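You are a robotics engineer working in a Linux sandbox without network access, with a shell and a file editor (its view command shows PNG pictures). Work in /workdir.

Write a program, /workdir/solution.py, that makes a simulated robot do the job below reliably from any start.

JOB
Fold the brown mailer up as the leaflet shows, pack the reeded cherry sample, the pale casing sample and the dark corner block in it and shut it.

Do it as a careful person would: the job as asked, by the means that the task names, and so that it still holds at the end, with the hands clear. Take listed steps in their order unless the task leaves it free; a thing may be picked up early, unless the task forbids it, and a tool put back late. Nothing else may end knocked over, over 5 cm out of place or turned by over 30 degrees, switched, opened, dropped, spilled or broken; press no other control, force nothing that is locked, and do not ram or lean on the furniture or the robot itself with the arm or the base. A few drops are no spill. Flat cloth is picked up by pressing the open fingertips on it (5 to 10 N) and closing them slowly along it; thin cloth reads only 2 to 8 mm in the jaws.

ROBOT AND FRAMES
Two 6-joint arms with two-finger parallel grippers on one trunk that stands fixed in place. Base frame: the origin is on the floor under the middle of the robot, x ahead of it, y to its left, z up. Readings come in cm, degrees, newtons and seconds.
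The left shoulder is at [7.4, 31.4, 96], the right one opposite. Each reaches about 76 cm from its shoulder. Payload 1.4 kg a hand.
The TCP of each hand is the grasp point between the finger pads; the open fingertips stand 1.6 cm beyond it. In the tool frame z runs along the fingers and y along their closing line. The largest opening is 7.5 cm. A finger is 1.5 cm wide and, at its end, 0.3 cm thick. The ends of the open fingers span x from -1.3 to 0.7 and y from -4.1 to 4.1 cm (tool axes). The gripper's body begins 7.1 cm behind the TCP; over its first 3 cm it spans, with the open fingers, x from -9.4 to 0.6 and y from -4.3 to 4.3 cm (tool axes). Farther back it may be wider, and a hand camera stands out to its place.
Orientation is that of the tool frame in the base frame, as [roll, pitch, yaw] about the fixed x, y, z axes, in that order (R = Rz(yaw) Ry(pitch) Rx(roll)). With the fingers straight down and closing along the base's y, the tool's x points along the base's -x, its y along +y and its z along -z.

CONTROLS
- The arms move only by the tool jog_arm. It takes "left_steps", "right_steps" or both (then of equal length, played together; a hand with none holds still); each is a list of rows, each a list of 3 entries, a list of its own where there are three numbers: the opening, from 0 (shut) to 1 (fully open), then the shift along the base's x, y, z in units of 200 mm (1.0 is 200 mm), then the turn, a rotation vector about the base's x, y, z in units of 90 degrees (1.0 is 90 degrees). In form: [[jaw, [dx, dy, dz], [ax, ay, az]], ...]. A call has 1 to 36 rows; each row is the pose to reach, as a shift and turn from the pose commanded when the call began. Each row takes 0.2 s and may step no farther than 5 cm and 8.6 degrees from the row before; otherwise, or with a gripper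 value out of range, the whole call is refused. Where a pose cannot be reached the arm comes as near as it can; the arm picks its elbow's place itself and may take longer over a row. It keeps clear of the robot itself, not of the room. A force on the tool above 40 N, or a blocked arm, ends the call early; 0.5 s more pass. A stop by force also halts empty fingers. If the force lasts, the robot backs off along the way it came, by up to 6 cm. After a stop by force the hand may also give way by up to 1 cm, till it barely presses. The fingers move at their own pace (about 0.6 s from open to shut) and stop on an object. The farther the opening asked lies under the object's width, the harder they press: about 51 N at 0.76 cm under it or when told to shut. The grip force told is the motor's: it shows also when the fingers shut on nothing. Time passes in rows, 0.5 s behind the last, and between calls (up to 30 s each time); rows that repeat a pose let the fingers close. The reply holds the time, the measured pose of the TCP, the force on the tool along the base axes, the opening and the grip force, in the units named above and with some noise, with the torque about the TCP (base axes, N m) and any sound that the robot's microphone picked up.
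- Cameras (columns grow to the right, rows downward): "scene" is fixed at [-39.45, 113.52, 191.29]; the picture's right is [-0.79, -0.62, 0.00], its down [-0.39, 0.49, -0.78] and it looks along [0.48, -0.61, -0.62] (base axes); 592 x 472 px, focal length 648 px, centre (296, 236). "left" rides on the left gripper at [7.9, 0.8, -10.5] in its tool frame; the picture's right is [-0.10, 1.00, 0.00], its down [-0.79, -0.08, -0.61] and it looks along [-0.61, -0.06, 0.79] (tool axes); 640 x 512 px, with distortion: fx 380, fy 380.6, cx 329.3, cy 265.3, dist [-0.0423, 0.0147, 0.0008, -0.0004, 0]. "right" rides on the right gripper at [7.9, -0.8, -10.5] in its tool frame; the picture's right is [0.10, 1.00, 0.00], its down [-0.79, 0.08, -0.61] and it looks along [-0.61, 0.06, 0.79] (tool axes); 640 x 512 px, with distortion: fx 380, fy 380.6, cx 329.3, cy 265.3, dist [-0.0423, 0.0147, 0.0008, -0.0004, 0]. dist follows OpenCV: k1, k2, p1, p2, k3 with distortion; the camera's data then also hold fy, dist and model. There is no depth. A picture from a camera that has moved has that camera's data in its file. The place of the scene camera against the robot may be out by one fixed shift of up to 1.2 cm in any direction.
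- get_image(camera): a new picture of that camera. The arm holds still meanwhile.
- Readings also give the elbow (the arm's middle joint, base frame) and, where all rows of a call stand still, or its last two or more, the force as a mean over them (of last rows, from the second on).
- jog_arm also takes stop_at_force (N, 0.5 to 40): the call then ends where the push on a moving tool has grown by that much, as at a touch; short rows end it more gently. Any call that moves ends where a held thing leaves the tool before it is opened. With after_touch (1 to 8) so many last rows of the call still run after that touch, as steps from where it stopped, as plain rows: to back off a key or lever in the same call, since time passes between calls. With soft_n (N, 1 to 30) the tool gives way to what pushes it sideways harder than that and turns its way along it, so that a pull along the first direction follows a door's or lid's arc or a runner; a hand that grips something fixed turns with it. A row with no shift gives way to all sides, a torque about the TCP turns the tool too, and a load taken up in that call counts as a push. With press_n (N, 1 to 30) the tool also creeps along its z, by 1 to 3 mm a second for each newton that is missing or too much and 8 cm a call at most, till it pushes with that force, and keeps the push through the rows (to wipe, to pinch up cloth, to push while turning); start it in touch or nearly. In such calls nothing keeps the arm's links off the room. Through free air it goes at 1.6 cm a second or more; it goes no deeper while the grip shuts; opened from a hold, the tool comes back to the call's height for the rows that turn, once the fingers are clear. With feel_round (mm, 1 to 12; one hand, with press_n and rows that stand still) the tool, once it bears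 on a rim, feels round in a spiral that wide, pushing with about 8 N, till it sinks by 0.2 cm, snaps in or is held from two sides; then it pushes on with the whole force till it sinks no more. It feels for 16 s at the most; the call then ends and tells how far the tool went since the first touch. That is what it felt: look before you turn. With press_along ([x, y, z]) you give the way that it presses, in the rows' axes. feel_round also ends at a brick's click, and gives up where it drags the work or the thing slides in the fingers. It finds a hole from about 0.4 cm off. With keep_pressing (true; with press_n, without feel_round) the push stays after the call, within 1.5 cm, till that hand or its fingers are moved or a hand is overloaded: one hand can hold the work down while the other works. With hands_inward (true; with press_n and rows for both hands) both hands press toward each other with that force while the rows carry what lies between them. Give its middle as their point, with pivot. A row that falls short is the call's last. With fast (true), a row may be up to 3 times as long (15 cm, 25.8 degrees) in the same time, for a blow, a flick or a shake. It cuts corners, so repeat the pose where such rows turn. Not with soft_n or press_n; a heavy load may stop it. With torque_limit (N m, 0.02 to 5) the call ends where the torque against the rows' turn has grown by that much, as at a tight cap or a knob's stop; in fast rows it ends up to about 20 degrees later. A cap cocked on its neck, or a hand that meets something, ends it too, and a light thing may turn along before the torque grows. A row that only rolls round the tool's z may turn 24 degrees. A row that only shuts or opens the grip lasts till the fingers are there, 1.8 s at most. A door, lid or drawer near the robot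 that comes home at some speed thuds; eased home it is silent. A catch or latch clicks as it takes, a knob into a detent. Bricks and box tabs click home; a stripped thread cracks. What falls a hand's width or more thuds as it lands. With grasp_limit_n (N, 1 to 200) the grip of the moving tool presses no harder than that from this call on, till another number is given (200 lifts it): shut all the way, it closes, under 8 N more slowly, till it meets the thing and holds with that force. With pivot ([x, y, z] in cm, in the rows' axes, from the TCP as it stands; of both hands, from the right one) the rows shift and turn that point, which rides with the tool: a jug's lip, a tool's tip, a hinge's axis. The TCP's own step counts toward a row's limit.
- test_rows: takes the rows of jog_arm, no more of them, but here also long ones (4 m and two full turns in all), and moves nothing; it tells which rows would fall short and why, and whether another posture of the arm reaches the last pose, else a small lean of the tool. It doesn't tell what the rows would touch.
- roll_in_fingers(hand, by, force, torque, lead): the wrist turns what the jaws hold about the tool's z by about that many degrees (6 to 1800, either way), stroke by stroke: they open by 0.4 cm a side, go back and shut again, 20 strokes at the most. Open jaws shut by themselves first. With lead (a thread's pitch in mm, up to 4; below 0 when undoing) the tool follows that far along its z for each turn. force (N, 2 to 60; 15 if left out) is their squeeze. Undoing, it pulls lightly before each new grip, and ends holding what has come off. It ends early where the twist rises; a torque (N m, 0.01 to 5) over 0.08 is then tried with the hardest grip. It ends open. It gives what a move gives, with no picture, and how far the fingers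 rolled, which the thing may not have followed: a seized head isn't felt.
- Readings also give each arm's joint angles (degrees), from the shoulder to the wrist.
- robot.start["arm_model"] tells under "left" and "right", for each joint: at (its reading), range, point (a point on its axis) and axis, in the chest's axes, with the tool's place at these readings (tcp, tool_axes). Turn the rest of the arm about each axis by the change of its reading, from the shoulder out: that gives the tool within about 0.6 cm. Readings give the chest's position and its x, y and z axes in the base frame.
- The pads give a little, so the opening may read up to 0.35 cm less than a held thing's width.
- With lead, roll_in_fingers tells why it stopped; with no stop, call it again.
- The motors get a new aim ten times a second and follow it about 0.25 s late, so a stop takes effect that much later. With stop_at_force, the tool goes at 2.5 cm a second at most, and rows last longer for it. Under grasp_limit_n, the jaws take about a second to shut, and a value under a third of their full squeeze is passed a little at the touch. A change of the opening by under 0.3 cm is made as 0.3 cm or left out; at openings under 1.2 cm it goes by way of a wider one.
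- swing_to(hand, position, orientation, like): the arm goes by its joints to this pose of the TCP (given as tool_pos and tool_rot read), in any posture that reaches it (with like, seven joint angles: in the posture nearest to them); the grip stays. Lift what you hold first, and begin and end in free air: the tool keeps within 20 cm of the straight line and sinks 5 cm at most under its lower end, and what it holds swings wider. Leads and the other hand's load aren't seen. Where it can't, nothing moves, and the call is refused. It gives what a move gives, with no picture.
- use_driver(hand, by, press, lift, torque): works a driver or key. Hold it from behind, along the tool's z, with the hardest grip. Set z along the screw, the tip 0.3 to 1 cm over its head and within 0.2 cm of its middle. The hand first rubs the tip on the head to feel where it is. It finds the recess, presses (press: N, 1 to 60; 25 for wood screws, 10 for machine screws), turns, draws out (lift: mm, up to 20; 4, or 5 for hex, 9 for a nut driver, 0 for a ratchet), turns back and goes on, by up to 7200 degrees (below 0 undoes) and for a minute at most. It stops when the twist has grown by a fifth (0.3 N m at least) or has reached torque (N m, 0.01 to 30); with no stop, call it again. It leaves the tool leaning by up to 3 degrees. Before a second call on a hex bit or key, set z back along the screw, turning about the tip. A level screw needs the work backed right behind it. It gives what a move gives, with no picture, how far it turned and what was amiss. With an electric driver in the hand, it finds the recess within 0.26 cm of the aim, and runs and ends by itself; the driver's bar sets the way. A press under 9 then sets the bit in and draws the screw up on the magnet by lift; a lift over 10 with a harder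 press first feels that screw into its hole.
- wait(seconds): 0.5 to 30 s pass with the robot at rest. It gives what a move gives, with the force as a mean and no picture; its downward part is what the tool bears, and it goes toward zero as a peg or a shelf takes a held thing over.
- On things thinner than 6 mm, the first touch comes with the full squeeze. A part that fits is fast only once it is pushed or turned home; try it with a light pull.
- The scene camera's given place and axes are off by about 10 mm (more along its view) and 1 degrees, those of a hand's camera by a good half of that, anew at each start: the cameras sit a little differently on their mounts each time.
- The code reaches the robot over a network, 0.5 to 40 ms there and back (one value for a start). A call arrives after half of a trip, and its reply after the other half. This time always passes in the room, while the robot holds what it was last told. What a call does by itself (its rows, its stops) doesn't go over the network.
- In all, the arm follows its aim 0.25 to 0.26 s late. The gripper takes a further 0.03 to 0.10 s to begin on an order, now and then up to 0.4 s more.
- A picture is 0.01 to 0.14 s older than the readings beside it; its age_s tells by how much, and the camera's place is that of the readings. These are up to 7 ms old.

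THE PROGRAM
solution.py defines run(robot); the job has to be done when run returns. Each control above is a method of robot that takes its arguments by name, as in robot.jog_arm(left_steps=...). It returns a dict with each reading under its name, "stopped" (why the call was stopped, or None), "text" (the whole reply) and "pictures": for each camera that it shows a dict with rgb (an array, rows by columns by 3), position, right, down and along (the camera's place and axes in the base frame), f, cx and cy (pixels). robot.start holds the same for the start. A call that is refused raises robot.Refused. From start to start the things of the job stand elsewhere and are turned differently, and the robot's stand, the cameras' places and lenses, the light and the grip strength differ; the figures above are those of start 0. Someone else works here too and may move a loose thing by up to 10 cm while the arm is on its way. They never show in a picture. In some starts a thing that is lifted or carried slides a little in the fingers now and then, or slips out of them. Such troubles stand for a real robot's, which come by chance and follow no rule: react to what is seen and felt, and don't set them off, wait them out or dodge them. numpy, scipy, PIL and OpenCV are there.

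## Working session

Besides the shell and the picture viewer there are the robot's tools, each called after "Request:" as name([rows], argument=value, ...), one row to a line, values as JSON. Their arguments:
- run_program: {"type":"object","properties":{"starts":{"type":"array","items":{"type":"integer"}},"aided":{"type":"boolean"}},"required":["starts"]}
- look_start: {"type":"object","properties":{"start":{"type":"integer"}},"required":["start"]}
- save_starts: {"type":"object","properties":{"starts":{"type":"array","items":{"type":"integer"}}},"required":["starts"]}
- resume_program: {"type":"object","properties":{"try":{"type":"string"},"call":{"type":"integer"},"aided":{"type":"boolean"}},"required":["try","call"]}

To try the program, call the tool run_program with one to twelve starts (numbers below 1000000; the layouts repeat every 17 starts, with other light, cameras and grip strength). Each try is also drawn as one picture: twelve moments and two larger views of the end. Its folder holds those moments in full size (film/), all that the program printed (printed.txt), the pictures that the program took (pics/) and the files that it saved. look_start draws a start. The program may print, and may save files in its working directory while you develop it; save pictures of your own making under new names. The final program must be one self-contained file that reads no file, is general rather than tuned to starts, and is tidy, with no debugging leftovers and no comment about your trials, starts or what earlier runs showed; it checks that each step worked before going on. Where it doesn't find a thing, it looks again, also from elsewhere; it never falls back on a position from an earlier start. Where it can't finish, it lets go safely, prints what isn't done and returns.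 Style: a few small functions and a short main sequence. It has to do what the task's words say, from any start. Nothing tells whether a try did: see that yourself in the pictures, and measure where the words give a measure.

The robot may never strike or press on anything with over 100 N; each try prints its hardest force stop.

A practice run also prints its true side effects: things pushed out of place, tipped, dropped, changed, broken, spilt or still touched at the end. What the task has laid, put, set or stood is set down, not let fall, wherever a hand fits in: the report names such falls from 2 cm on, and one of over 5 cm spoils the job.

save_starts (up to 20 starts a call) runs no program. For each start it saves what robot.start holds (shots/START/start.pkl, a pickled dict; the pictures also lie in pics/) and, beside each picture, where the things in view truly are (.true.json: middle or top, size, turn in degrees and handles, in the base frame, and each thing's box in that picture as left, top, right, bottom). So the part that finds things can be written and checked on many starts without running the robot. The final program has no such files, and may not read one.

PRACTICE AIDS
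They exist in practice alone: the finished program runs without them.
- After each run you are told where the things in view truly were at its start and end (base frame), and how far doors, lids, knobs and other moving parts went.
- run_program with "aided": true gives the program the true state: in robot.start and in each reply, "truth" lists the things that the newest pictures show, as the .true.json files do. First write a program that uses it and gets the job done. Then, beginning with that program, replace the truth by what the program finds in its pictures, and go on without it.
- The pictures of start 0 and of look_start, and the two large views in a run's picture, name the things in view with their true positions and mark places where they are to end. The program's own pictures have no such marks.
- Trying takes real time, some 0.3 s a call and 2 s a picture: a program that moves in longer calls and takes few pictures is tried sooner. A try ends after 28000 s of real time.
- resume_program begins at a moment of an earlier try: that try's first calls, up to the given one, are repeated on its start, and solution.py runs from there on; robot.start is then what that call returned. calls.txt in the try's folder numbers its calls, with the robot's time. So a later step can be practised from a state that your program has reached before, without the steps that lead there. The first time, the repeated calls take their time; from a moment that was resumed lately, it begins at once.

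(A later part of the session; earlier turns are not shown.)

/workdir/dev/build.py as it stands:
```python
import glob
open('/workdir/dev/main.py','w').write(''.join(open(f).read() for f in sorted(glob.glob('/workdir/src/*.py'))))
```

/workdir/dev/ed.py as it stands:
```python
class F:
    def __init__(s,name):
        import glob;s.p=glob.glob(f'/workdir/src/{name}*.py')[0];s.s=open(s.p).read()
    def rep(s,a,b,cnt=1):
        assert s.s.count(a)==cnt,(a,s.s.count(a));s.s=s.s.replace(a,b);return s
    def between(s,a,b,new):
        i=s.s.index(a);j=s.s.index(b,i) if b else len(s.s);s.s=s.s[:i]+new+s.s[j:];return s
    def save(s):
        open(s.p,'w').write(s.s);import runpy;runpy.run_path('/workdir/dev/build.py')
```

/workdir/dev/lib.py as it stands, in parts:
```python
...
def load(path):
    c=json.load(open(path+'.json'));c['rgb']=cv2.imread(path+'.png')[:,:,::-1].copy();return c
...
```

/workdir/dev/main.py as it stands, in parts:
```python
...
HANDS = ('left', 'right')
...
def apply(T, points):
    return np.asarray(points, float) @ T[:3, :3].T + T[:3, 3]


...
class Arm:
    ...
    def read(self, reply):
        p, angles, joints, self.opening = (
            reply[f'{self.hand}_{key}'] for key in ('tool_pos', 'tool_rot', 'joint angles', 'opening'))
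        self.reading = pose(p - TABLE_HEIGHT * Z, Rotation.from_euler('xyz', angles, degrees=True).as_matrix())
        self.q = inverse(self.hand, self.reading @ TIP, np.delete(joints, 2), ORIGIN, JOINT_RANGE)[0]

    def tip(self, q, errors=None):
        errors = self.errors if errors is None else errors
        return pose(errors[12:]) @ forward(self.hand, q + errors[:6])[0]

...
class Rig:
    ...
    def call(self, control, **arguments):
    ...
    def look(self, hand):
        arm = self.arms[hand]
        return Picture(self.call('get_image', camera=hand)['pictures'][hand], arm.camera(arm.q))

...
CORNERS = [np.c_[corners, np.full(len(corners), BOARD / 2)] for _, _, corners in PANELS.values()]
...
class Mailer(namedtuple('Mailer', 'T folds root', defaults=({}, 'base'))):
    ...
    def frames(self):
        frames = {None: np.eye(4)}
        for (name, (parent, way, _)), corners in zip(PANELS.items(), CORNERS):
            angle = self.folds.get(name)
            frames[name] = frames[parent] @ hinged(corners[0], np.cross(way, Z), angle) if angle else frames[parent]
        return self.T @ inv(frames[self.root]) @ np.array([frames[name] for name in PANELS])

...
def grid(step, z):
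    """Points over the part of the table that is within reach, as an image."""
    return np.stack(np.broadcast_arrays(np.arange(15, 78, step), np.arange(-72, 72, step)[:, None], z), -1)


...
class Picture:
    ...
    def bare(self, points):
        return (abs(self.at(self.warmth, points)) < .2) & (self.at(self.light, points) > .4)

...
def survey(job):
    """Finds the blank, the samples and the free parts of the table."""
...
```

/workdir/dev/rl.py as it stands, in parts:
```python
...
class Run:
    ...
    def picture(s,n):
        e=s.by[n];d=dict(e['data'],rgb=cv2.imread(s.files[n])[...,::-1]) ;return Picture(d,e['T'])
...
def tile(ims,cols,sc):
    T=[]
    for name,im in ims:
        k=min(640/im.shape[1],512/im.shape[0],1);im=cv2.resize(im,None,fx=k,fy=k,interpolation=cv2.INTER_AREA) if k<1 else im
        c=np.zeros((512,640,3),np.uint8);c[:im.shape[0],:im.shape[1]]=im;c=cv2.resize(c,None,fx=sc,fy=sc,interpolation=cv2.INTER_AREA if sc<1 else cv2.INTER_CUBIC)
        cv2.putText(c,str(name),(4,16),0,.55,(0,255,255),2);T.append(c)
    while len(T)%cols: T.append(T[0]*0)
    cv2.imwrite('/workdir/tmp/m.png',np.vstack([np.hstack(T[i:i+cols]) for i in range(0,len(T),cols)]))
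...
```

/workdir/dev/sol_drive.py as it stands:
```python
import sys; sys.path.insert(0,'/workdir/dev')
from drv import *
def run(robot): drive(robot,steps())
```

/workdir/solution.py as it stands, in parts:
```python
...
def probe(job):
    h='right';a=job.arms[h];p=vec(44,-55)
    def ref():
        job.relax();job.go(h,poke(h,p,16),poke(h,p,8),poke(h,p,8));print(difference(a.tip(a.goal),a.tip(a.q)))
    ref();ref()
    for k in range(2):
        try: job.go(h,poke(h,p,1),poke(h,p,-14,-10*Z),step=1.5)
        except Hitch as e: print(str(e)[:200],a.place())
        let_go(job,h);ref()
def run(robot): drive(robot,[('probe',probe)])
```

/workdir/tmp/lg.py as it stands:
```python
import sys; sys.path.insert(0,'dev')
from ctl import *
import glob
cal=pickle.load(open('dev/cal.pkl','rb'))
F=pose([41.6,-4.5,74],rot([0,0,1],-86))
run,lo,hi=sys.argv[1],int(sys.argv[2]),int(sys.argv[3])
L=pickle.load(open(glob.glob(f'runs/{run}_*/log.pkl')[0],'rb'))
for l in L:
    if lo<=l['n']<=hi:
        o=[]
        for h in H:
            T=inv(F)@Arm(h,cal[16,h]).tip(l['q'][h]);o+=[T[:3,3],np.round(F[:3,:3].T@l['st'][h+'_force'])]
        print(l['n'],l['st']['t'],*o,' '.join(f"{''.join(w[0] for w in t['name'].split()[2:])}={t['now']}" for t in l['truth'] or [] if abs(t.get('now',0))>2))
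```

```bash
cd /workdir; python - <<'E'
import sys;sys.path.insert(0,'/workdir/dev')
from ed import F
f=F('a')
f.rep('''        self.gap, self.push = min(self.opening, FULL_GAP), ORIGIN
''','''        self.gap, self.push = min(self.opening, FULL_GAP), ORIGIN
        self.adrift = True  # whether the robot's commanded pose is only roughly known
''')
f.rep('''    def look(self, hand):
        arm = self.arms[hand]
''','''    def look(self, hand):
        """Takes a picture. As the hand is in free air then, its commanded pose is set anew if need be."""
        arm = self.arms[hand]
        if arm.adrift:
            angles = Rotation.from_matrix(arm.sent[:3, :3]).as_euler('xyz', degrees=True)
            self.call('swing_to', hand=hand, position=(arm.sent[:3, 3] + TABLE_HEIGHT * Z).tolist(),
                      orientation=angles.tolist(), like=np.insert(arm.q, 2, 0).tolist())
            arm.adrift = False
''')
f.rep("self.arms[hand].sent = self.arms[hand].reading","self.arms[hand].sent, self.arms[hand].adrift = self.arms[hand].reading, True")
f.save()
E
sed -i 's/let_go(job,h);ref()/let_go(job,h);job.look(h);print(job.robot.log[-2]["r"]["text"][-200:],job.robot.t);ref();ref()/; s/    ref();ref()$/    ref();job.look(h);ref()/' solution.py; cat solution.py
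```

```text
import sys; sys.path.insert(0,'/workdir/dev')
from drv import *
def probe(job):
    h='right';a=job.arms[h];p=vec(44,-55)
    def ref():
        job.relax();job.go(h,poke(h,p,16),poke(h,p,8),poke(h,p,8));print(difference(a.tip(a.goal),a.tip(a.q)))
    ref();job.look(h);ref()
    for k in range(2):
        try: job.go(h,poke(h,p,1),poke(h,p,-14,-10*Z),step=1.5)
        except Hitch as e: print(str(e)[:200],a.place())
        let_go(job,h);job.look(h);print(job.robot.log[-2]["r"]["text"][-200:],job.robot.t);ref();ref()
def run(robot): drive(robot,[('probe',probe)])
```

Request:
run_program(starts=[16], aided=true)

```text
start 16: the program ran to its end; ended at 36 s after 16 calls; force stops 2, the hardest at 43 N; side effects: none; picture: runs/089_start16/film.png
truly, at the start (base frame, cm): brown mailer middle [41.6, -4.5, 74.1], turned -86.0 degrees; reeded cherry sample middle [33.2, 26.8, 74.9], turned 104.0 degrees; brown mailer inside top [42.0, -4.5, 74.3], turned -86.0 degrees; pale casing sample middle [57.8, 17.8, 74.9], turned -105.0 degrees; dark corner block middle [48.6, -40.5, 74.9], turned -137.0 degrees; brown mailer right front ear middle [33.8, -17.1, 74.1], turned to -0.0 degrees (shut 90.0, open 0.0); brown mailer right outer wall middle [42.5, -17.5, 74.1], turned to -0.0 degrees (shut 90.0, open 0.0); brown mailer right wall top middle [42.8, -20.9, 74.1], turned to 0.0 degrees (shut 90.0, open 0.0); brown mailer right inner wall middle [43.1, -24.4, 74.1], turned to 0.0 degrees (shut 90.0, open 0.0); brown mailer front wall middle [32.8, -5.2, 74.1], turned to 0.0 degrees (shut 90.0, open 0.0); brown mailer right back ear middle [51.1, -15.8, 74.1], turned to 0.0 degrees (shut 90.0, open 0.0); brown mailer left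 front ear middle [32.0, 6.8, 74.1], turned to -0.0 degrees (shut 90.0, open 0.0); brown mailer left inner wall middle [40.1, 15.4, 74.1], turned to 0.0 degrees (shut 90.0, open 0.0); brown mailer left wall top middle [40.3, 11.9, 74.1], turned to 0.0 degrees (shut 90.0, open 0.0); brown mailer left outer wall middle [40.6, 8.5, 74.1], turned to -0.0 degrees (shut 90.0, open 0.0); brown mailer back wall middle [50.4, -3.8, 74.1], turned to -0.0 degrees (shut 90.0, open 0.0)
truly, at the end (base frame, cm): brown mailer middle [41.6, -4.5, 74.1], turned -86.0 degrees; reeded cherry sample middle [33.2, 26.8, 74.9], turned 104.0 degrees; brown mailer inside top [42.0, -4.5, 74.3], turned -86.0 degrees; pale casing sample middle [57.8, 17.8, 74.9], turned -105.0 degrees; dark corner block middle [48.6, -40.5, 74.9], turned -137.0 degrees; brown mailer left front ear middle [32.0, 6.8, 74.1], turned to -0.0 degrees (shut 90.0, open 0.0); brown mailer left inner wall middle [40.1, 15.4, 74.1], turned to 0.0 degrees (shut 90.0, open 0.0); brown mailer left wall top middle [40.3, 11.9, 74.1], turned to 0.0 degrees (shut 90.0, open 0.0); brown mailer left outer wall middle [40.6, 8.5, 74.1], turned to -0.0 degrees (shut 90.0, open 0.0); brown mailer right inner wall middle [43.1, -24.4, 74.1], turned to 0.0 degrees (shut 90.0, open 0.0); brown mailer left back ear middle [49.3, 8.1, 74.1], turned to 0.0 degrees (shut 90.0, open 0.0); brown mailer front wall middle [32.8, -5.2, 74.1], turned to 0.0 degrees (shut 90.0, open 0.0); brown mailer right wall top middle [42.8, -20.9, 74.1], turned to 0.0 degrees (shut 90.0, open 0.0); brown mailer right outer wall middle [42.5, -17.5, 74.1], turned to -0.0 degrees (shut 90.0, open 0.0); brown mailer back wall middle [50.4, -3.8, 74.1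], turned to -0.0 degrees (shut 90.0, open 0.0); brown mailer left lid wing middle [58.2, 7.8, 74.1], turned to 0.0 degrees (shut 90.0, open 0.0)
truly, parts that move: brown mailer right front ear turns from 90 (shut) to 0 (open) degrees: -0 at the start, -0 to -0 on the way, -0 at the end; brown mailer right outer wall turns from 90 (shut) to 0 (open) degrees: -0 at the start, -0 to -0 on the way, -0 at the end; brown mailer right wall top turns from 90 (shut) to 0 (open) degrees: 0 at the start, 0 to 0 on the way, 0 at the end; brown mailer right inner wall turns from 90 (shut) to 0 (open) degrees: 0 at the start, 0 to 0 on the way, 0 at the end; brown mailer front wall turns from 90 (shut) to 0 (open) degrees: 0 at the start, 0 to 0 on the way, 0 at the end; brown mailer right back ear turns from 90 (shut) to 0 (open) degrees: 0 at the start, 0 to 0 on the way, 0 at the end; brown mailer left front ear turns from 90 (shut) to 0 (open) degrees: -0 at the start, -0 to -0 on the way, -0 at the end; brown mailer left inner wall turns from 90 (shut) to 0 (open) degrees: 0 at the start, 0 to 0 on the way, 0 at the end
(array([-0.1, -0. , -0.1]), array([ 0.1, -0.1,  0.1]))
(array([0. , 0.1, 0. ]), array([-0.2, -0.1,  0.1]))
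stopped in row 8 (right hand): the force on the tool passed its limit at 40 N (the readings are from after the stop); the commanded pose is now the measured one [ 44.  -55.    0.3]
 102.6, 77.0, 90.0, -16.7]
right_elbow: [8.19, -30.7, 122.39]
chest position: [-0.01, -0.01, 95.99]
chest axes: [[1.0, 0.0, 0.0], [0.0, 1.0, 0.0], [0.0, 0.0, 1.0]]
stops so far: 1, the hardest at 40 N 15.1
(array([ 0.1, -0.1,  0.2]), array([-0.3, -0.1, -0.4]))
(array([-0.1, -0.1,  0.1]), array([-0.3, -0.2,  0. ]))
stopped in row 14 (right hand): the force on the tool passed its limit at 43 N (the readings are from after the stop); the commanded pose is now the measured one [ 43.9 -54.3   0. ]
 103.7, 76.6, 90.1, -17.3]
right_elbow: [8.1, -30.59, 122.39]
chest position: [-0.01, -0.01, 95.99]
chest axes: [[1.0, 0.0, 0.0], [0.0, 1.0, 0.0], [0.0, 0.0, 1.0]]
stops so far: 2, the hardest at 43 N 29.6
(array([-0. , -0.1,  0.1]), array([-0.2, -0.1, -0.2]))
(array([0. , 0.1, 0.1]), array([-0.1, -0.1,  0.3]))
probe 16; real 21 sim 36
```

```bash
cd /workdir; cp dev/sol_drive.py solution.py
```

```text
(no output)
```

Request:
run_program(starts=[6,10], aided=true)

```text
start 6: the program ran to its end; ended at 910 s after 496 calls; force stops 0; side effects: none; picture: runs/090_start6/film.png
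truly, at the start (base frame, cm): brown mailer middle [34.3, -20.4, 74.1], turned -116.0 degrees; reeded cherry sample middle [32.5, 3.9, 74.9], turned -111.0 degrees; brown mailer inside top [34.7, -20.6, 74.3], turned -116.0 degrees; pale casing sample middle [48.5, 20.6, 74.9], turned -34.0 degrees; dark corner block middle [30.6, -58.8, 74.9], turned -52.0 degrees; brown mailer right outer wall middle [28.7, -32.1, 74.1], turned to -0.0 degrees (shut 90.0, open 0.0); brown mailer right front ear middle [21.3, -27.4, 74.1], turned to -0.0 degrees (shut 90.0, open 0.0); brown mailer right wall top middle [27.2, -35.2, 74.1], turned to 0.0 degrees (shut 90.0, open 0.0); brown mailer right inner wall middle [25.7, -38.3, 74.1], turned to 0.0 degrees (shut 90.0, open 0.0); brown mailer front wall middle [26.4, -16.6, 74.1], turned to 0.0 degrees (shut 90.0, open 0.0); brown mailer right back ear middle [36.9, -34.9, 74.1], turned to 0.0 degrees (shut 90.0, open 0.0); brown mailer back wall middle [42.3, -24.2, 74.1], turned to -0.0 degrees (shut 90.0, open 0.0); brown mailer right lid wing middle [45.3, -37.9, 74.1], turned to 0.0 degrees (shut 90.0, open 0.0); brown mailer lid middle [50.1, -27.9, 74.1], turned to -0.0 degrees (shut 90.0, open 0.0); brown mailer left front ear middle [31.7, -5.8, 74.1], turned to -0.0 degrees (shut 90.0, open 0.0); brown mailer left outer wall middle [40.0, -8.7, 74.1], turned to -0.0 degrees (shut 90.0, open 0.0)
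truly, at the end (base frame, cm): brown mailer middle [42.2, 0.0, 74.1], turned -85.0 degrees; reeded cherry sample middle [42.4, 5.7, 75.2], turned -91.0 degrees; brown mailer inside top [42.6, 0.1, 74.3], turned -85.0 degrees; pale casing sample middle [44.0, -5.7, 75.2], turned -78.0 degrees; dark corner block middle [42.1, -0.3, 75.2], turned 5.0 degrees; brown mailer left wall top middle [41.3, 9.5, 80.5], turned to 83.6 degrees (shut 90.0, open 0.0); brown mailer right wall top middle [43.0, -9.4, 80.5], turned to 88.2 degrees (shut 90.0, open 0.0); brown mailer left outer wall middle [41.3, 9.9, 77.3], turned to 89.6 degrees (shut 90.0, open 0.0); brown mailer left inner wall middle [41.4, 9.2, 77.4], turned to 95.7 degrees (shut 90.0, open 0.0); brown mailer right outer wall middle [43.1, -9.8, 77.3], turned to 89.6 degrees (shut 90.0, open 0.0); brown mailer left lid wing middle [41.5, 8.8, 77.9], turned to 89.1 degrees (shut 90.0, open 0.0); brown mailer right inner wall middle [43.0, -9.1, 77.4], turned to 91.1 degrees (shut 90.0, open 0.0); brown mailer right lid wing middle [43.1, -8.6, 77.9], turned to 90.0 degrees (shut 90.0, open 0.0); brown mailer front wall middle [36.5, -0.5, 77.3], turned to 89.4 degrees (shut 90.0, open 0.0); brown mailer tuck flap middle [36.8, -0.4, 77.2], turned to 88.1 degrees (shut 90.0, open 0.0); brown mailer lid middle [42.2, 0.1, 80.2], turned to 91.5 degrees (shut 90.0, open 0.0)
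truly, parts that move: brown mailer right outer wall turns from 90 (shut) to 0 (open) degrees: -0 at the start, -0 to 90.4 on the way, 89.6 at the end; brown mailer right front ear turns from 90 (shut) to 0 (open) degrees: -0 at the start, -0 to 148.8 on the way, 89.5 at the end; brown mailer right wall top turns from 90 (shut) to 0 (open) degrees: 0 at the start, -0.3 to 148.9 on the way, 88.2 at the end; brown mailer right inner wall turns from 90 (shut) to 0 (open) degrees: 0 at the start, 0 to 103.6 on the way, 91.1 at the end; brown mailer front wall turns from 90 (shut) to 0 (open) degrees: 0 at the start, -1 to 90.4 on the way, 89.4 at the end; brown mailer right back ear turns from 90 (shut) to 0 (open) degrees: 0 at the start, -78.9 to 139.8 on the way, 89.5 at the end; brown mailer back wall turns from 90 (shut) to 0 (open) degrees: -0 at the start, -0 to 161.4 on the way, 90.9 at the end; brown mailer right lid wing turns from 90 (shut) to 0 (open) degrees: 0 at the start, 0 to 152.7 on the way, 90 at the end
survey 32; make_room 124; fold_back_wall 183; fold_front_wall 191; fold_right_side 262; fold_left_side 321; pack_samples 392; fold_wings 431; close_box 496; real 1224 sim 910

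start 10: the program ran to its end; ended at 594 s after 334 calls; force stops 0; side effects: sample box right side is still touched; sample box right inner is still touched; picture: runs/090_start10/film.png
truly, at the start (base frame, cm): brown mailer middle [50.1, -8.3, 74.1], turned 170.0 degrees; reeded cherry sample middle [43.5, 29.8, 74.9], turned -92.0 degrees; brown mailer inside top [50.0, -8.7, 74.3], turned 170.0 degrees; pale casing sample middle [56.3, 30.6, 74.9], turned 62.0 degrees; dark corner block middle [63.2, -39.9, 74.9], turned -116.0 degrees; brown mailer right back ear middle [36.8, -14.9, 74.1], turned to 0.0 degrees (shut 90.0, open 0.0); brown mailer right wall top middle [33.8, -5.6, 74.1], turned to -0.0 degrees (shut 90.0, open 0.0); brown mailer right inner wall middle [30.5, -5.1, 74.1], turned to -0.0 degrees (shut 90.0, open 0.0); brown mailer right outer wall middle [37.3, -6.2, 74.1], turned to -0.0 degrees (shut 90.0, open 0.0); brown mailer right front ear middle [39.7, 2.2, 74.1], turned to -0.0 degrees (shut 90.0, open 0.0); brown mailer right lid wing middle [36.3, -23.8, 74.1], turned to 0.0 degrees (shut 90.0, open 0.0); brown mailer back wall middle [48.6, -17.0, 74.1], turned to -0.0 degrees (shut 90.0, open 0.0); brown mailer lid middle [47.2, -25.6, 74.1], turned to -0.0 degrees (shut 90.0, open 0.0); brown mailer front wall middle [51.6, 0.3, 74.1], turned to 0.0 degrees (shut 90.0, open 0.0); brown mailer tuck flap middle [45.9, -33.7, 74.1], turned to -0.0 degrees (shut 90.0, open 0.0); brown mailer left back ear middle [60.5, -18.9, 74.1], turned to 0.0 degrees (shut 90.0, open 0.0)
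truly, at the end (base frame, cm): brown mailer middle [42.7, -0.2, 74.4], turned -89.0 degrees; reeded cherry sample middle [46.4, 46.4, 74.9], turned -81.0 degrees; brown mailer inside top [43.1, -0.2, 74.6], turned -89.0 degrees; pale casing sample middle [51.4, 53.4, 74.9], turned 100.0 degrees; dark corner block middle [63.2, -39.9, 74.9], turned -116.0 degrees; brown mailer right outer wall middle [43.0, -10.0, 77.8], turned to 90.0 degrees (shut 90.0, open 0.0); brown mailer right inner wall middle [42.9, -9.3, 77.9], turned to 98.0 degrees (shut 90.0, open 0.0); brown mailer right front ear middle [39.8, -9.7, 77.7], turned to 89.6 degrees (shut 90.0, open 0.0); brown mailer right wall top middle [43.0, -9.6, 80.9], turned to 82.4 degrees (shut 90.0, open 0.0); brown mailer right back ear middle [46.2, -9.6, 77.6], turned to 89.6 degrees (shut 90.0, open 0.0); brown mailer front wall middle [37.0, -0.3, 77.6], turned to 89.7 degrees (shut 90.0, open 0.0); brown mailer right lid wing middle [49.0, -10.9, 86.4], turned to 1.2 degrees (shut 90.0, open 0.0); brown mailer back wall middle [48.4, 0.0, 77.5], turned to 88.5 degrees (shut 90.0, open 0.0); brown mailer lid middle [48.7, 0.2, 86.1], turned to 0.4 degrees (shut 90.0, open 0.0); brown mailer left front ear middle [36.7, 11.7, 77.3], turned to -1.1 degrees (shut 90.0, open 0.0); brown mailer left lid wing middle [48.5, 11.2, 86.0], turned to 0.2 degrees (shut 90.0, open 0.0)
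truly, parts that move: brown mailer right back ear turns from 90 (shut) to 0 (open) degrees: 0 at the start, -78.7 to 143.6 on the way, 89.6 at the end; brown mailer right wall top turns from 90 (shut) to 0 (open) degrees: -0 at the start, -0.1 to 147.4 on the way, 82.4 at the end; brown mailer right inner wall turns from 90 (shut) to 0 (open) degrees: -0 at the start, -0 to 107.7 on the way, 98 at the end; brown mailer right outer wall turns from 90 (shut) to 0 (open) degrees: -0 at the start, -0.2 to 90.4 on the way, 90 at the end; brown mailer right front ear turns from 90 (shut) to 0 (open) degrees: -0 at the start, -0.1 to 141.8 on the way, 89.6 at the end; brown mailer right lid wing turns from 90 (shut) to 0 (open) degrees: 0 at the start, 0 to 4.9 on the way, 1.2 at the end; brown mailer back wall turns from 90 (shut) to 0 (open) degrees: -0 at the start, -0 to 161.3 on the way, 88.5 at the end; brown mailer lid turns from 90 (shut) to 0 (open) degrees: -0 at the start, -0.4 to 4.1 on the way, 0.4 at the end
survey 28; make_room 151; fold_back_wall 201; fold_front_wall 210; fold_right_side 286; FAIL 334 Trouble('the left back ear does not stay folded')
real 773 sim 594
```

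```bash
cd /workdir; python dev/lg.py 90:6 | cut -c1-130; python dev/lg.py 90:10 | cut -c1-130
```

```text
32 cal True [75. 97. 88. 23. 79. 73.  2.  0. 95. 95. 96. 96. 97. 90.] tips 12 est[ 34.7 -20.6   0. ] y-116.3  box[34.3, -20.4, 74.
32 STEP survey real 44
43 pick_up reeded cherry sample ('left', 12)
43 parking_place reeded cherry sample Sample(place=([57, 37]), heading=(7.815293546766876))
57 pick_up pale casing sample ('left', 25)
57 parking_place pale casing sample Sample(place=([62, 28]), heading=(-2.0454084888872277))
67 r 98 34.8,-20.5 -116.2 | 34.3,-20.4,74.1 -116 t0  | 
73 r 6/87 36.9,-12. -87.8 | 36.2,-11.8,74.2 -87 t0  | 
79 r 89 38.9,-8.5 -58.4 | 38.3,-8.3,74.2 -58 t0  | 
85 r 93 41.7,-8.3 -31.4 | 41.0,-8.0,74.1 -30 t0  | 
91 r 89 41.5,-7.9 -10.4 | 40.8,-7.6,74.2 -9 t0  | 
97 r 94 41.1,-9.3 -1.0 | 40.4,-8.9,74.2 0 t0  | 
124 cal True [95. 90. 90. 84. 94. 89. 97. 95. 89. 92. 95. 85.] tips 12 est[41. -9.  0.] y-0.4  box[40.4, -8.9, 74.2] y0 t0
124 STEP make_room real 196
128 r 84 40.9,-9. -0.2 | 40.4,-8.9,74.2 0 t0  | 
135 done lift_edge False [0.0, 6.9]
142 done lift_edge False [0.0, 6.9]
144 r 86/63/102/100/85 40.8,-9. -0.2 | 40.5,-8.9,74.2 0 t0  | 
152 done lift_edge True [0.0, 5.17]
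154 done pinch_base True [0.0, 0.22]
159 done flip_base  [0.0, 0.22]
177 done overfold_back  [0.0, 0.22]
183 STEP fold_back_wall real 396
185 l 93/98/61/62 40.4,2.3 -0.6 | 40.1,2.3,79.8 0 t81 b=83/81 f=-4/- | 
191 STEP fold_front_wall real 424
193 r 53/54 44.,-0.6 -89.1 | 43.3,-0.6,74.2 -89 t0 b=81/81 f=66/88 | lbe=-13
211 r 49/50 43.2,-0.3 -89.0 | 42.3,-0.1,74.1 -89 t0 b=87/86 | lbe=-13 rbe=83
211 scan right back ear 82
224 r 57/56 43.3,-0.3 -89.8 | 42.5,-0.1,74.1 -89 t0 b=87/87 | lbe=-13 rbe=83
224 scan right top 90
237 r 61/59 43.8,-0.4 -88.4 | 43.1,-0.1,74.1 -88 t0 b=88/88 | lbe=-13 rbe=83
237 scan right front ear 66
249 r 44/45 43.5,0.1 -88.8 | 42.8,-0.1,74.1 -89 t0 b=87/87 | lbe=-13
249 scan right outer 46
260 HEARD click, click
260 done lock_inner_wall  [0.22, 2.04]
262 STEP fold_right_side real 644
264 l 64/66 43.2,-0.1 -88.1 | 42.6,-0.2,74.2 -89 t0 b=88/88 f=88/90 | rwt=86
276 l 69 43.,-0.2 -88.5 | 42.4,-0.2,74.3 -89 t1 b=88/88 | rwt=86
276 scan left back ear 78
288 l 50/51 43.1,-0.6 -87.1 | 42.5,-0.5,74.3 -89 t1 b=87/88 | lbe=79
288 scan left top 84
299 l 48/48 43.4,-0.6 -88.3 | 42.8,-0.5,74.2 -90 t1 b=88/88 | 
299 scan left front ear 84
309 l 59/59 43.1,-0.9 -88.5 | 42.6,-0.5,74.3 -89 t1 b=86/87 | lwt=86
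309 scan left outer 46
320 HEARD click, click
320 done lock_inner_wall  [2.04, 0.85]
321 STEP fold_left_side real 824
323 l 61/61 43.1,-0.4 -88.3 | 42.7,-0.4,74.1 -89 t0 l=-2/- | lwt=83
334 pick_up reeded cherry sample ('left', 25)
344 done place_in_box True [5.0, 0.0]
346 l 68 43.7,-0.8 -89.7 | 43.2,-0.6,74.1 -90 t0 l=-3/- | lwt=83
347 done lies_in_box True [0.0, 0.0]
361 pick_up pale casing sample ('left', 25)
371 done place_in_box True [4.98, 0.0]
373 l 71 43.9,-1. -89.4 | 43.3,-0.8,74.1 -89 t0 l=-3/- | lwt=83
374 done lies_in_box True [0.0, 0.0]
383 pick_up dark corner block ('right', 25)
389 done place_in_box True [0.0, 5.19]
391 r 66 44.2,-0.6 -89.6 | 43.4,-0.8,74.1 -89 t0 l=-3/- | lwt=83
392 done lies_in_box True [0.0, 0.0]
392 STEP pack_samples real 933
394 l 71 43.7,-0.9 -88.5 | 43.4,-0.8,74.1 -89 t0 l=-3/- | lwt=83
398 done take_lid True [0.2, 0.0]
400 r 58/58 43.8,-1. -88.1 | 43.2,-0.9,74.1 -88 t0 l=-1/- | lwt=83
409 r 66 43.7,-1.2 -89.3 | 42.9,-0.9,74.2 -89 t0 l=-0/- | lwt=83
409 scan right wing 88
414 r 63/62 42.9,-0.3 -90.1 | 42.3,-0.2,74.1 -90 t0 l=-0/- | lwt=83
418 done take_lid True [5.31, 0.2]
420 l 56/57 43.,0.1 -89.8 | 42.3,-0.2,74.1 -90 t0 l=2/- | 
429 l 69 42.4,0.3 -87.1 | 42.2,-0.2,74.1 -90 t0 l=1/- | llw=85
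429 scan left wing 78
431 STEP fold_wings real 1043
433 l 70 42.4,0. -88.2 | 42.2,-0.1,74.1 -89 t0 l=-1/- | llw=85 lwt=83
438 r 65 42.6,-0.4 -87.9 | 41.9,-0.1,74.1 -87 t0 l=-2/- t=2/- | llw=85 lwt=83
452 r 66/66/61 43.2,-0. -86.2 | 42.4,0.2,74.1 -86 t0 l=-1/- t=59/58 | llw=85 lwt=83
452 done crease_tuck True [0.0, 0.0]
494 r 66/67/56/57/58 42.8,-0.2 -85.5 | 42.2,0.0,74.1 -85 t0 l=86/92 | lwt=84
494 done shut_lid True [0.0, 0.0]
496 STEP close_box real 1224
28 cal True [82. 85. 97. 79. 93. 79. 90. 98. 88. 83. 95. 84.] tips 10 est[49.6 -8.7  0. ] y170.5  box[50.1, -8.3, 74.1] y170 t0
28 STEP survey real 40
37 pick_up reeded cherry sample ('left', 25)
37 parking_place reeded cherry sample Sample(place=([46, 46]), heading=(10.0))
51 pick_up pale casing sample ('left', 25)
51 parking_place pale casing sample Sample(place=([51, 53]), heading=(10.0))
64 r 91 49.6,-8.6 170.3 | 50.1,-8.3,74.1 170 t0  | 
70 r 97 43.8,-6.6 146.4 | 44.2,-6.1,74.2 147 t0  | 
76 r 98 42.5,-6.7 117.7 | 42.9,-6.2,74.2 118 t0  | 
82 r 97 42.2,-8. 86.8 | 42.6,-7.6,74.2 87 t0  | 
88 r 99 41.2,-9.6 59.3 | 41.5,-9.2,74.2 60 t0  | 
94 r 15/99 40.1,-10.8 41.3 | 40.4,-10.4,74.2 42 t0  | 
100 r 16/96 36.4,-10.9 29.8 | 36.7,-10.6,74.1 30 t0  | 
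106 r 11/94 36.3,-10.6 21.9 | 36.5,-10.4,74.1 22 t0  | 
112 r 12/95 37.1,-10.4 14.4 | 37.3,-10.2,74.1 15 t0  | 
118 r 94 38.8,-10.2 8.0 | 39.3,-9.8,74.2 9 t0  | 
124 r 83 39.7,-9.8 3.6 | 39.8,-9.5,74.2 4 t0  | 
151 cal True [89. 93. 89. 92. 81. 54. 94. 97. 95. 91. 71. 51.] tips 15 est[ 39.5 -10.    0. ] y3.6  box[39.8, -9.5, 74.2] y4 t0
151 STEP make_room real 245
155 r 91 39.9,-9.8 3.7 | 39.8,-9.6,74.2 4 t0  | 
162 done lift_edge False [0.0, 6.9]
170 done lift_edge True [0.0, 5.17]
172 done pinch_base True [0.0, 0.24]
177 done flip_base  [0.0, 0.22]
195 done overfold_back  [0.0, 0.24]
201 STEP fold_back_wall real 415
203 l 55/44/80/90/84 39.7,1.9 -0.1 | 40.0,2.5,79.8 1 t82 b=83/82 f=0/- | lbe=-45
210 STEP fold_front_wall real 439
212 r 54/54 44.4,-0.1 -89.4 | 44.3,0.1,74.1 -89 t0 b=82/82 f=69/88 | lbe=-40
226 r 58/58 43.8,-0.6 -89.1 | 44.2,0.1,74.1 -89 t0 b=84/85 | lbe=-40 rbe=84
226 scan right back ear 86
244 r 62/63 43.6,-0.3 -90.8 | 43.8,0.2,74.1 -90 t0 b=85/85 | lbe=-40 rbe=84
244 scan right top 88
254 r 67 43.9,-0.3 -89.6 | 43.9,0.3,74.1 -89 t0 b=86/85 | lbe=-40 rbe=84 rfe=84
254 scan right front ear 68
260 r 71 43.7,-0.5 -90.5 | 43.8,0.2,74.1 -89 t0 b=93/92 | lbe=-40 rbe=84 rfe=84
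260 done straighten_back True [0.2, 0.0]
273 r 49/49 42.9,-0.1 -89.5 | 43.3,0.1,74.1 -89 t0 b=89/89 | lbe=-40 rbe=86
273 scan right outer 48
284 HEARD click, click
284 done lock_inner_wall  [0.2, 2.04]
286 STEP fold_right_side real 664
288 l 47/47 42.9,-0.6 -88.8 | 43.0,-0.1,74.2 -89 t0 b=88/88 f=69/91 | riw=98 rwt=82
302 l 43/45 42.2,-0.6 -90.2 | 42.8,-0.2,74.3 -89 t1 b=89/88 | riw=98 rwt=82
302 scan left back ear 0
317 l 39/38 42.1,-0.6 -89.7 | 42.7,-0.2,74.4 -89 t1 b=89/88 | riw=98 rwt=82
317 scan left back ear 2
334 l 38/38 42.1,-0.7 -89.7 | 42.7,-0.2,74.4 -89 t1 b=86/88 | riw=98 rwt=82
334 scan left back ear 2
334 Traceback (most recent call last):
  drv.py", line 65, in drive
  main.py", line 1317, in fold_left_side
  main.py", line 1294, in fold_side
  main.py", line 693, in repeated
main.Trouble: the left back ear does not stay folded
```

```bash
cd /workdir; python dev/rl.py 3 .75 90:10 203o 212o 254o 288o 302o 334o 90:6 249o 420o 494o
```

```text
9
```

View /workdir/tmp/m.png

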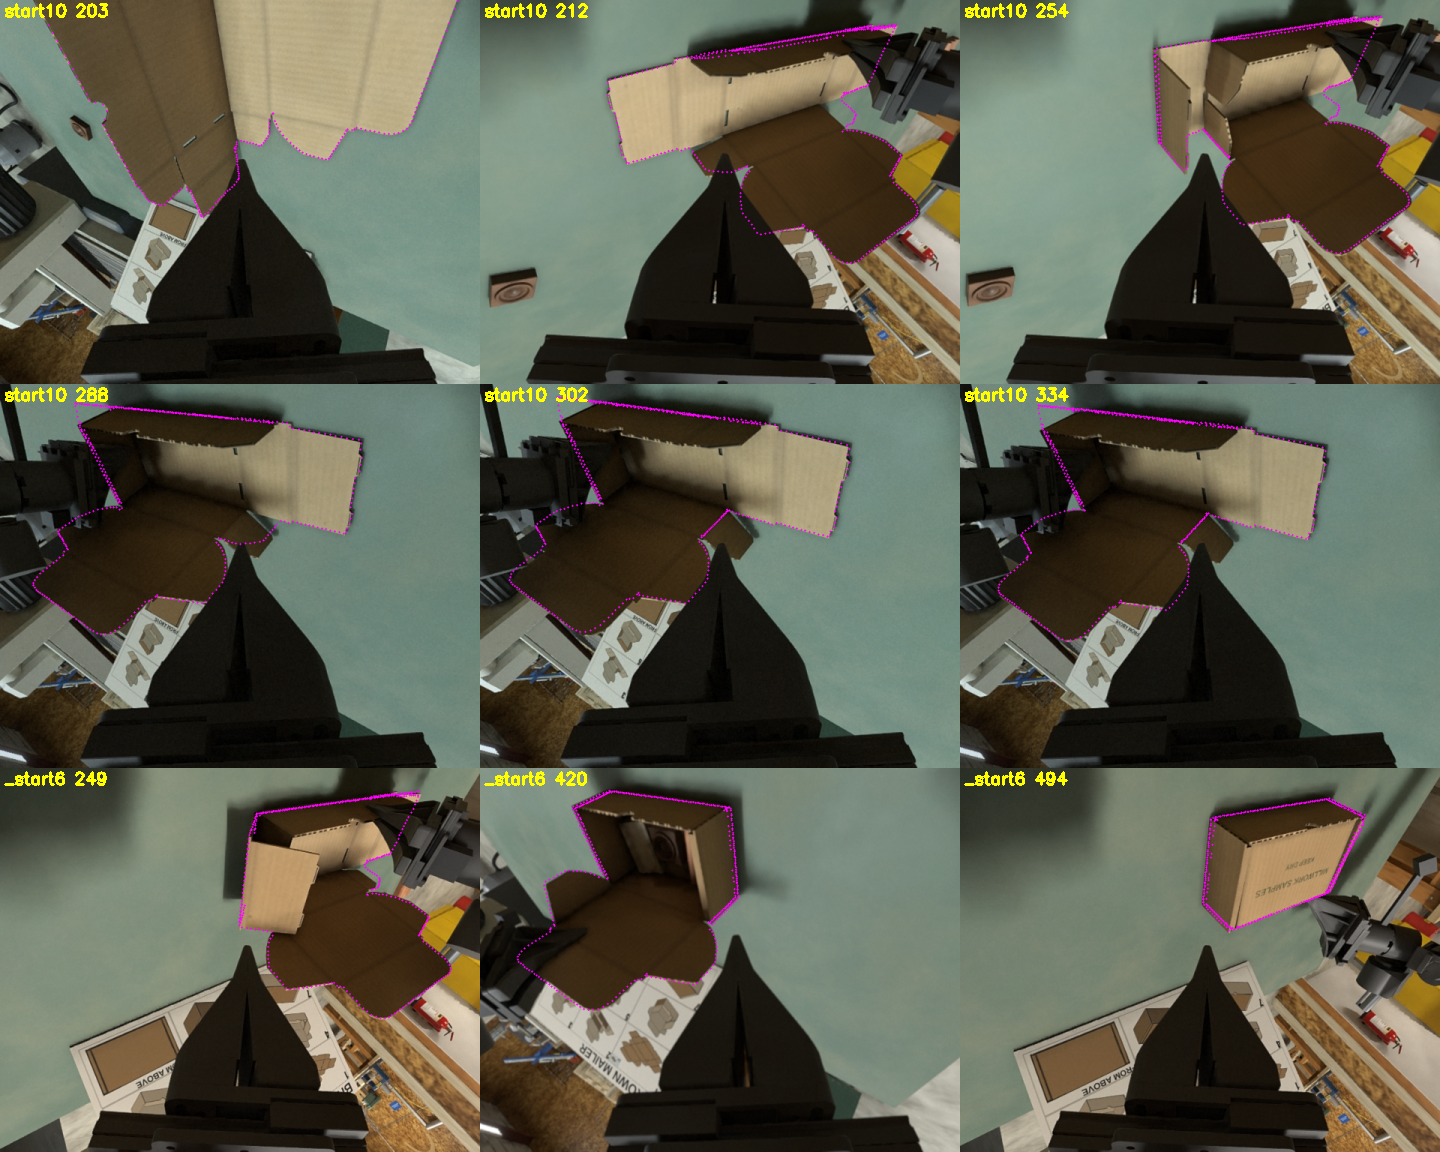

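```bash
cd /workdir; cat > tmp/t12.py <<'E'
import sys,time;sys.path.insert(0,'/workdir/dev')
from rl import *
R=Run(sys.argv[1]);job,n,truth=pickle.load(open(R.d+'/survey.pkl','rb'))
print('edge',np.percentile(grid(1, 0)[0, job.bare[job.bare.any(1)].argmax(1), 0], 10))
ims=[];f=lambda p:(np.c_[320-p[:,1]*7,600-p[:,0]*7]).astype(np.int32)
ns=list(map(int,sys.argv[2:]))
fit=lambda n:max([x for x in R.fits if x[0]==n],key=lambda x:x[4][1])[4][0]
for n,n2 in zip(ns,ns[1:]):
    im=np.zeros((512,640,3),np.uint8)
    for p in f(grid(1,0)[job.bare]): cv2.circle(im,tuple(p),1,(40,70,40),-1)
    for m,col in (fit(n),(150,200,255)),(fit(n2),(255,120,60)):
        for F,c in zip(m.frames(),CORNERS): cv2.polylines(im,[f(apply(F,c))],True,col)
    for h in HANDS:
        a=job.arms[h];P=[]
        for k in n+2,n+3: a.read(R.by[k]['r']);P.append(a.tip(a.q)[:3,3])
        P=f(np.array(P));cv2.arrowedLine(im,tuple(P[0]),tuple(P[1]),(0,0,255),2)
        print(n,h,np.round(R.by[n+2]['r'][h+'_force']),np.round(R.by[n+3]['r'][h+'_force']),end=' ')
    print();ims.append((n,im))
tile(ims,3,.7)
E
python tmp/t12.py 90:10 82 88 94 100 106 112 118
```

```text
edge 31.0
82 left [ 4. -1.  6.] [-6.  4.  4.] 82 right [4. 0. 8.] [5. 0. 4.] 
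88 left [ 1. -1.  6.] [-2.  2.  4.] 88 right [3. 1. 6.] [4. 1. 3.] 
94 left [-2.  1.  4.] [-10.   4.  11.] 94 right [-1. -0.  7.] [5. 0. 4.] 
100 left [ 2. -0.  5.] [-15.   5.  11.] 100 right [-3. -1.  6.] [ 4. -1.  3.] 
106 left [ 1. -2.  5.] [-11.   4.   6.] 106 right [4. 1. 8.] [-2. -4.  7.] 
112 left [-2.  0.  5.] [-4.  0.  2.] 112 right [2. 0. 7.] [-4. -4.  5.] 
```

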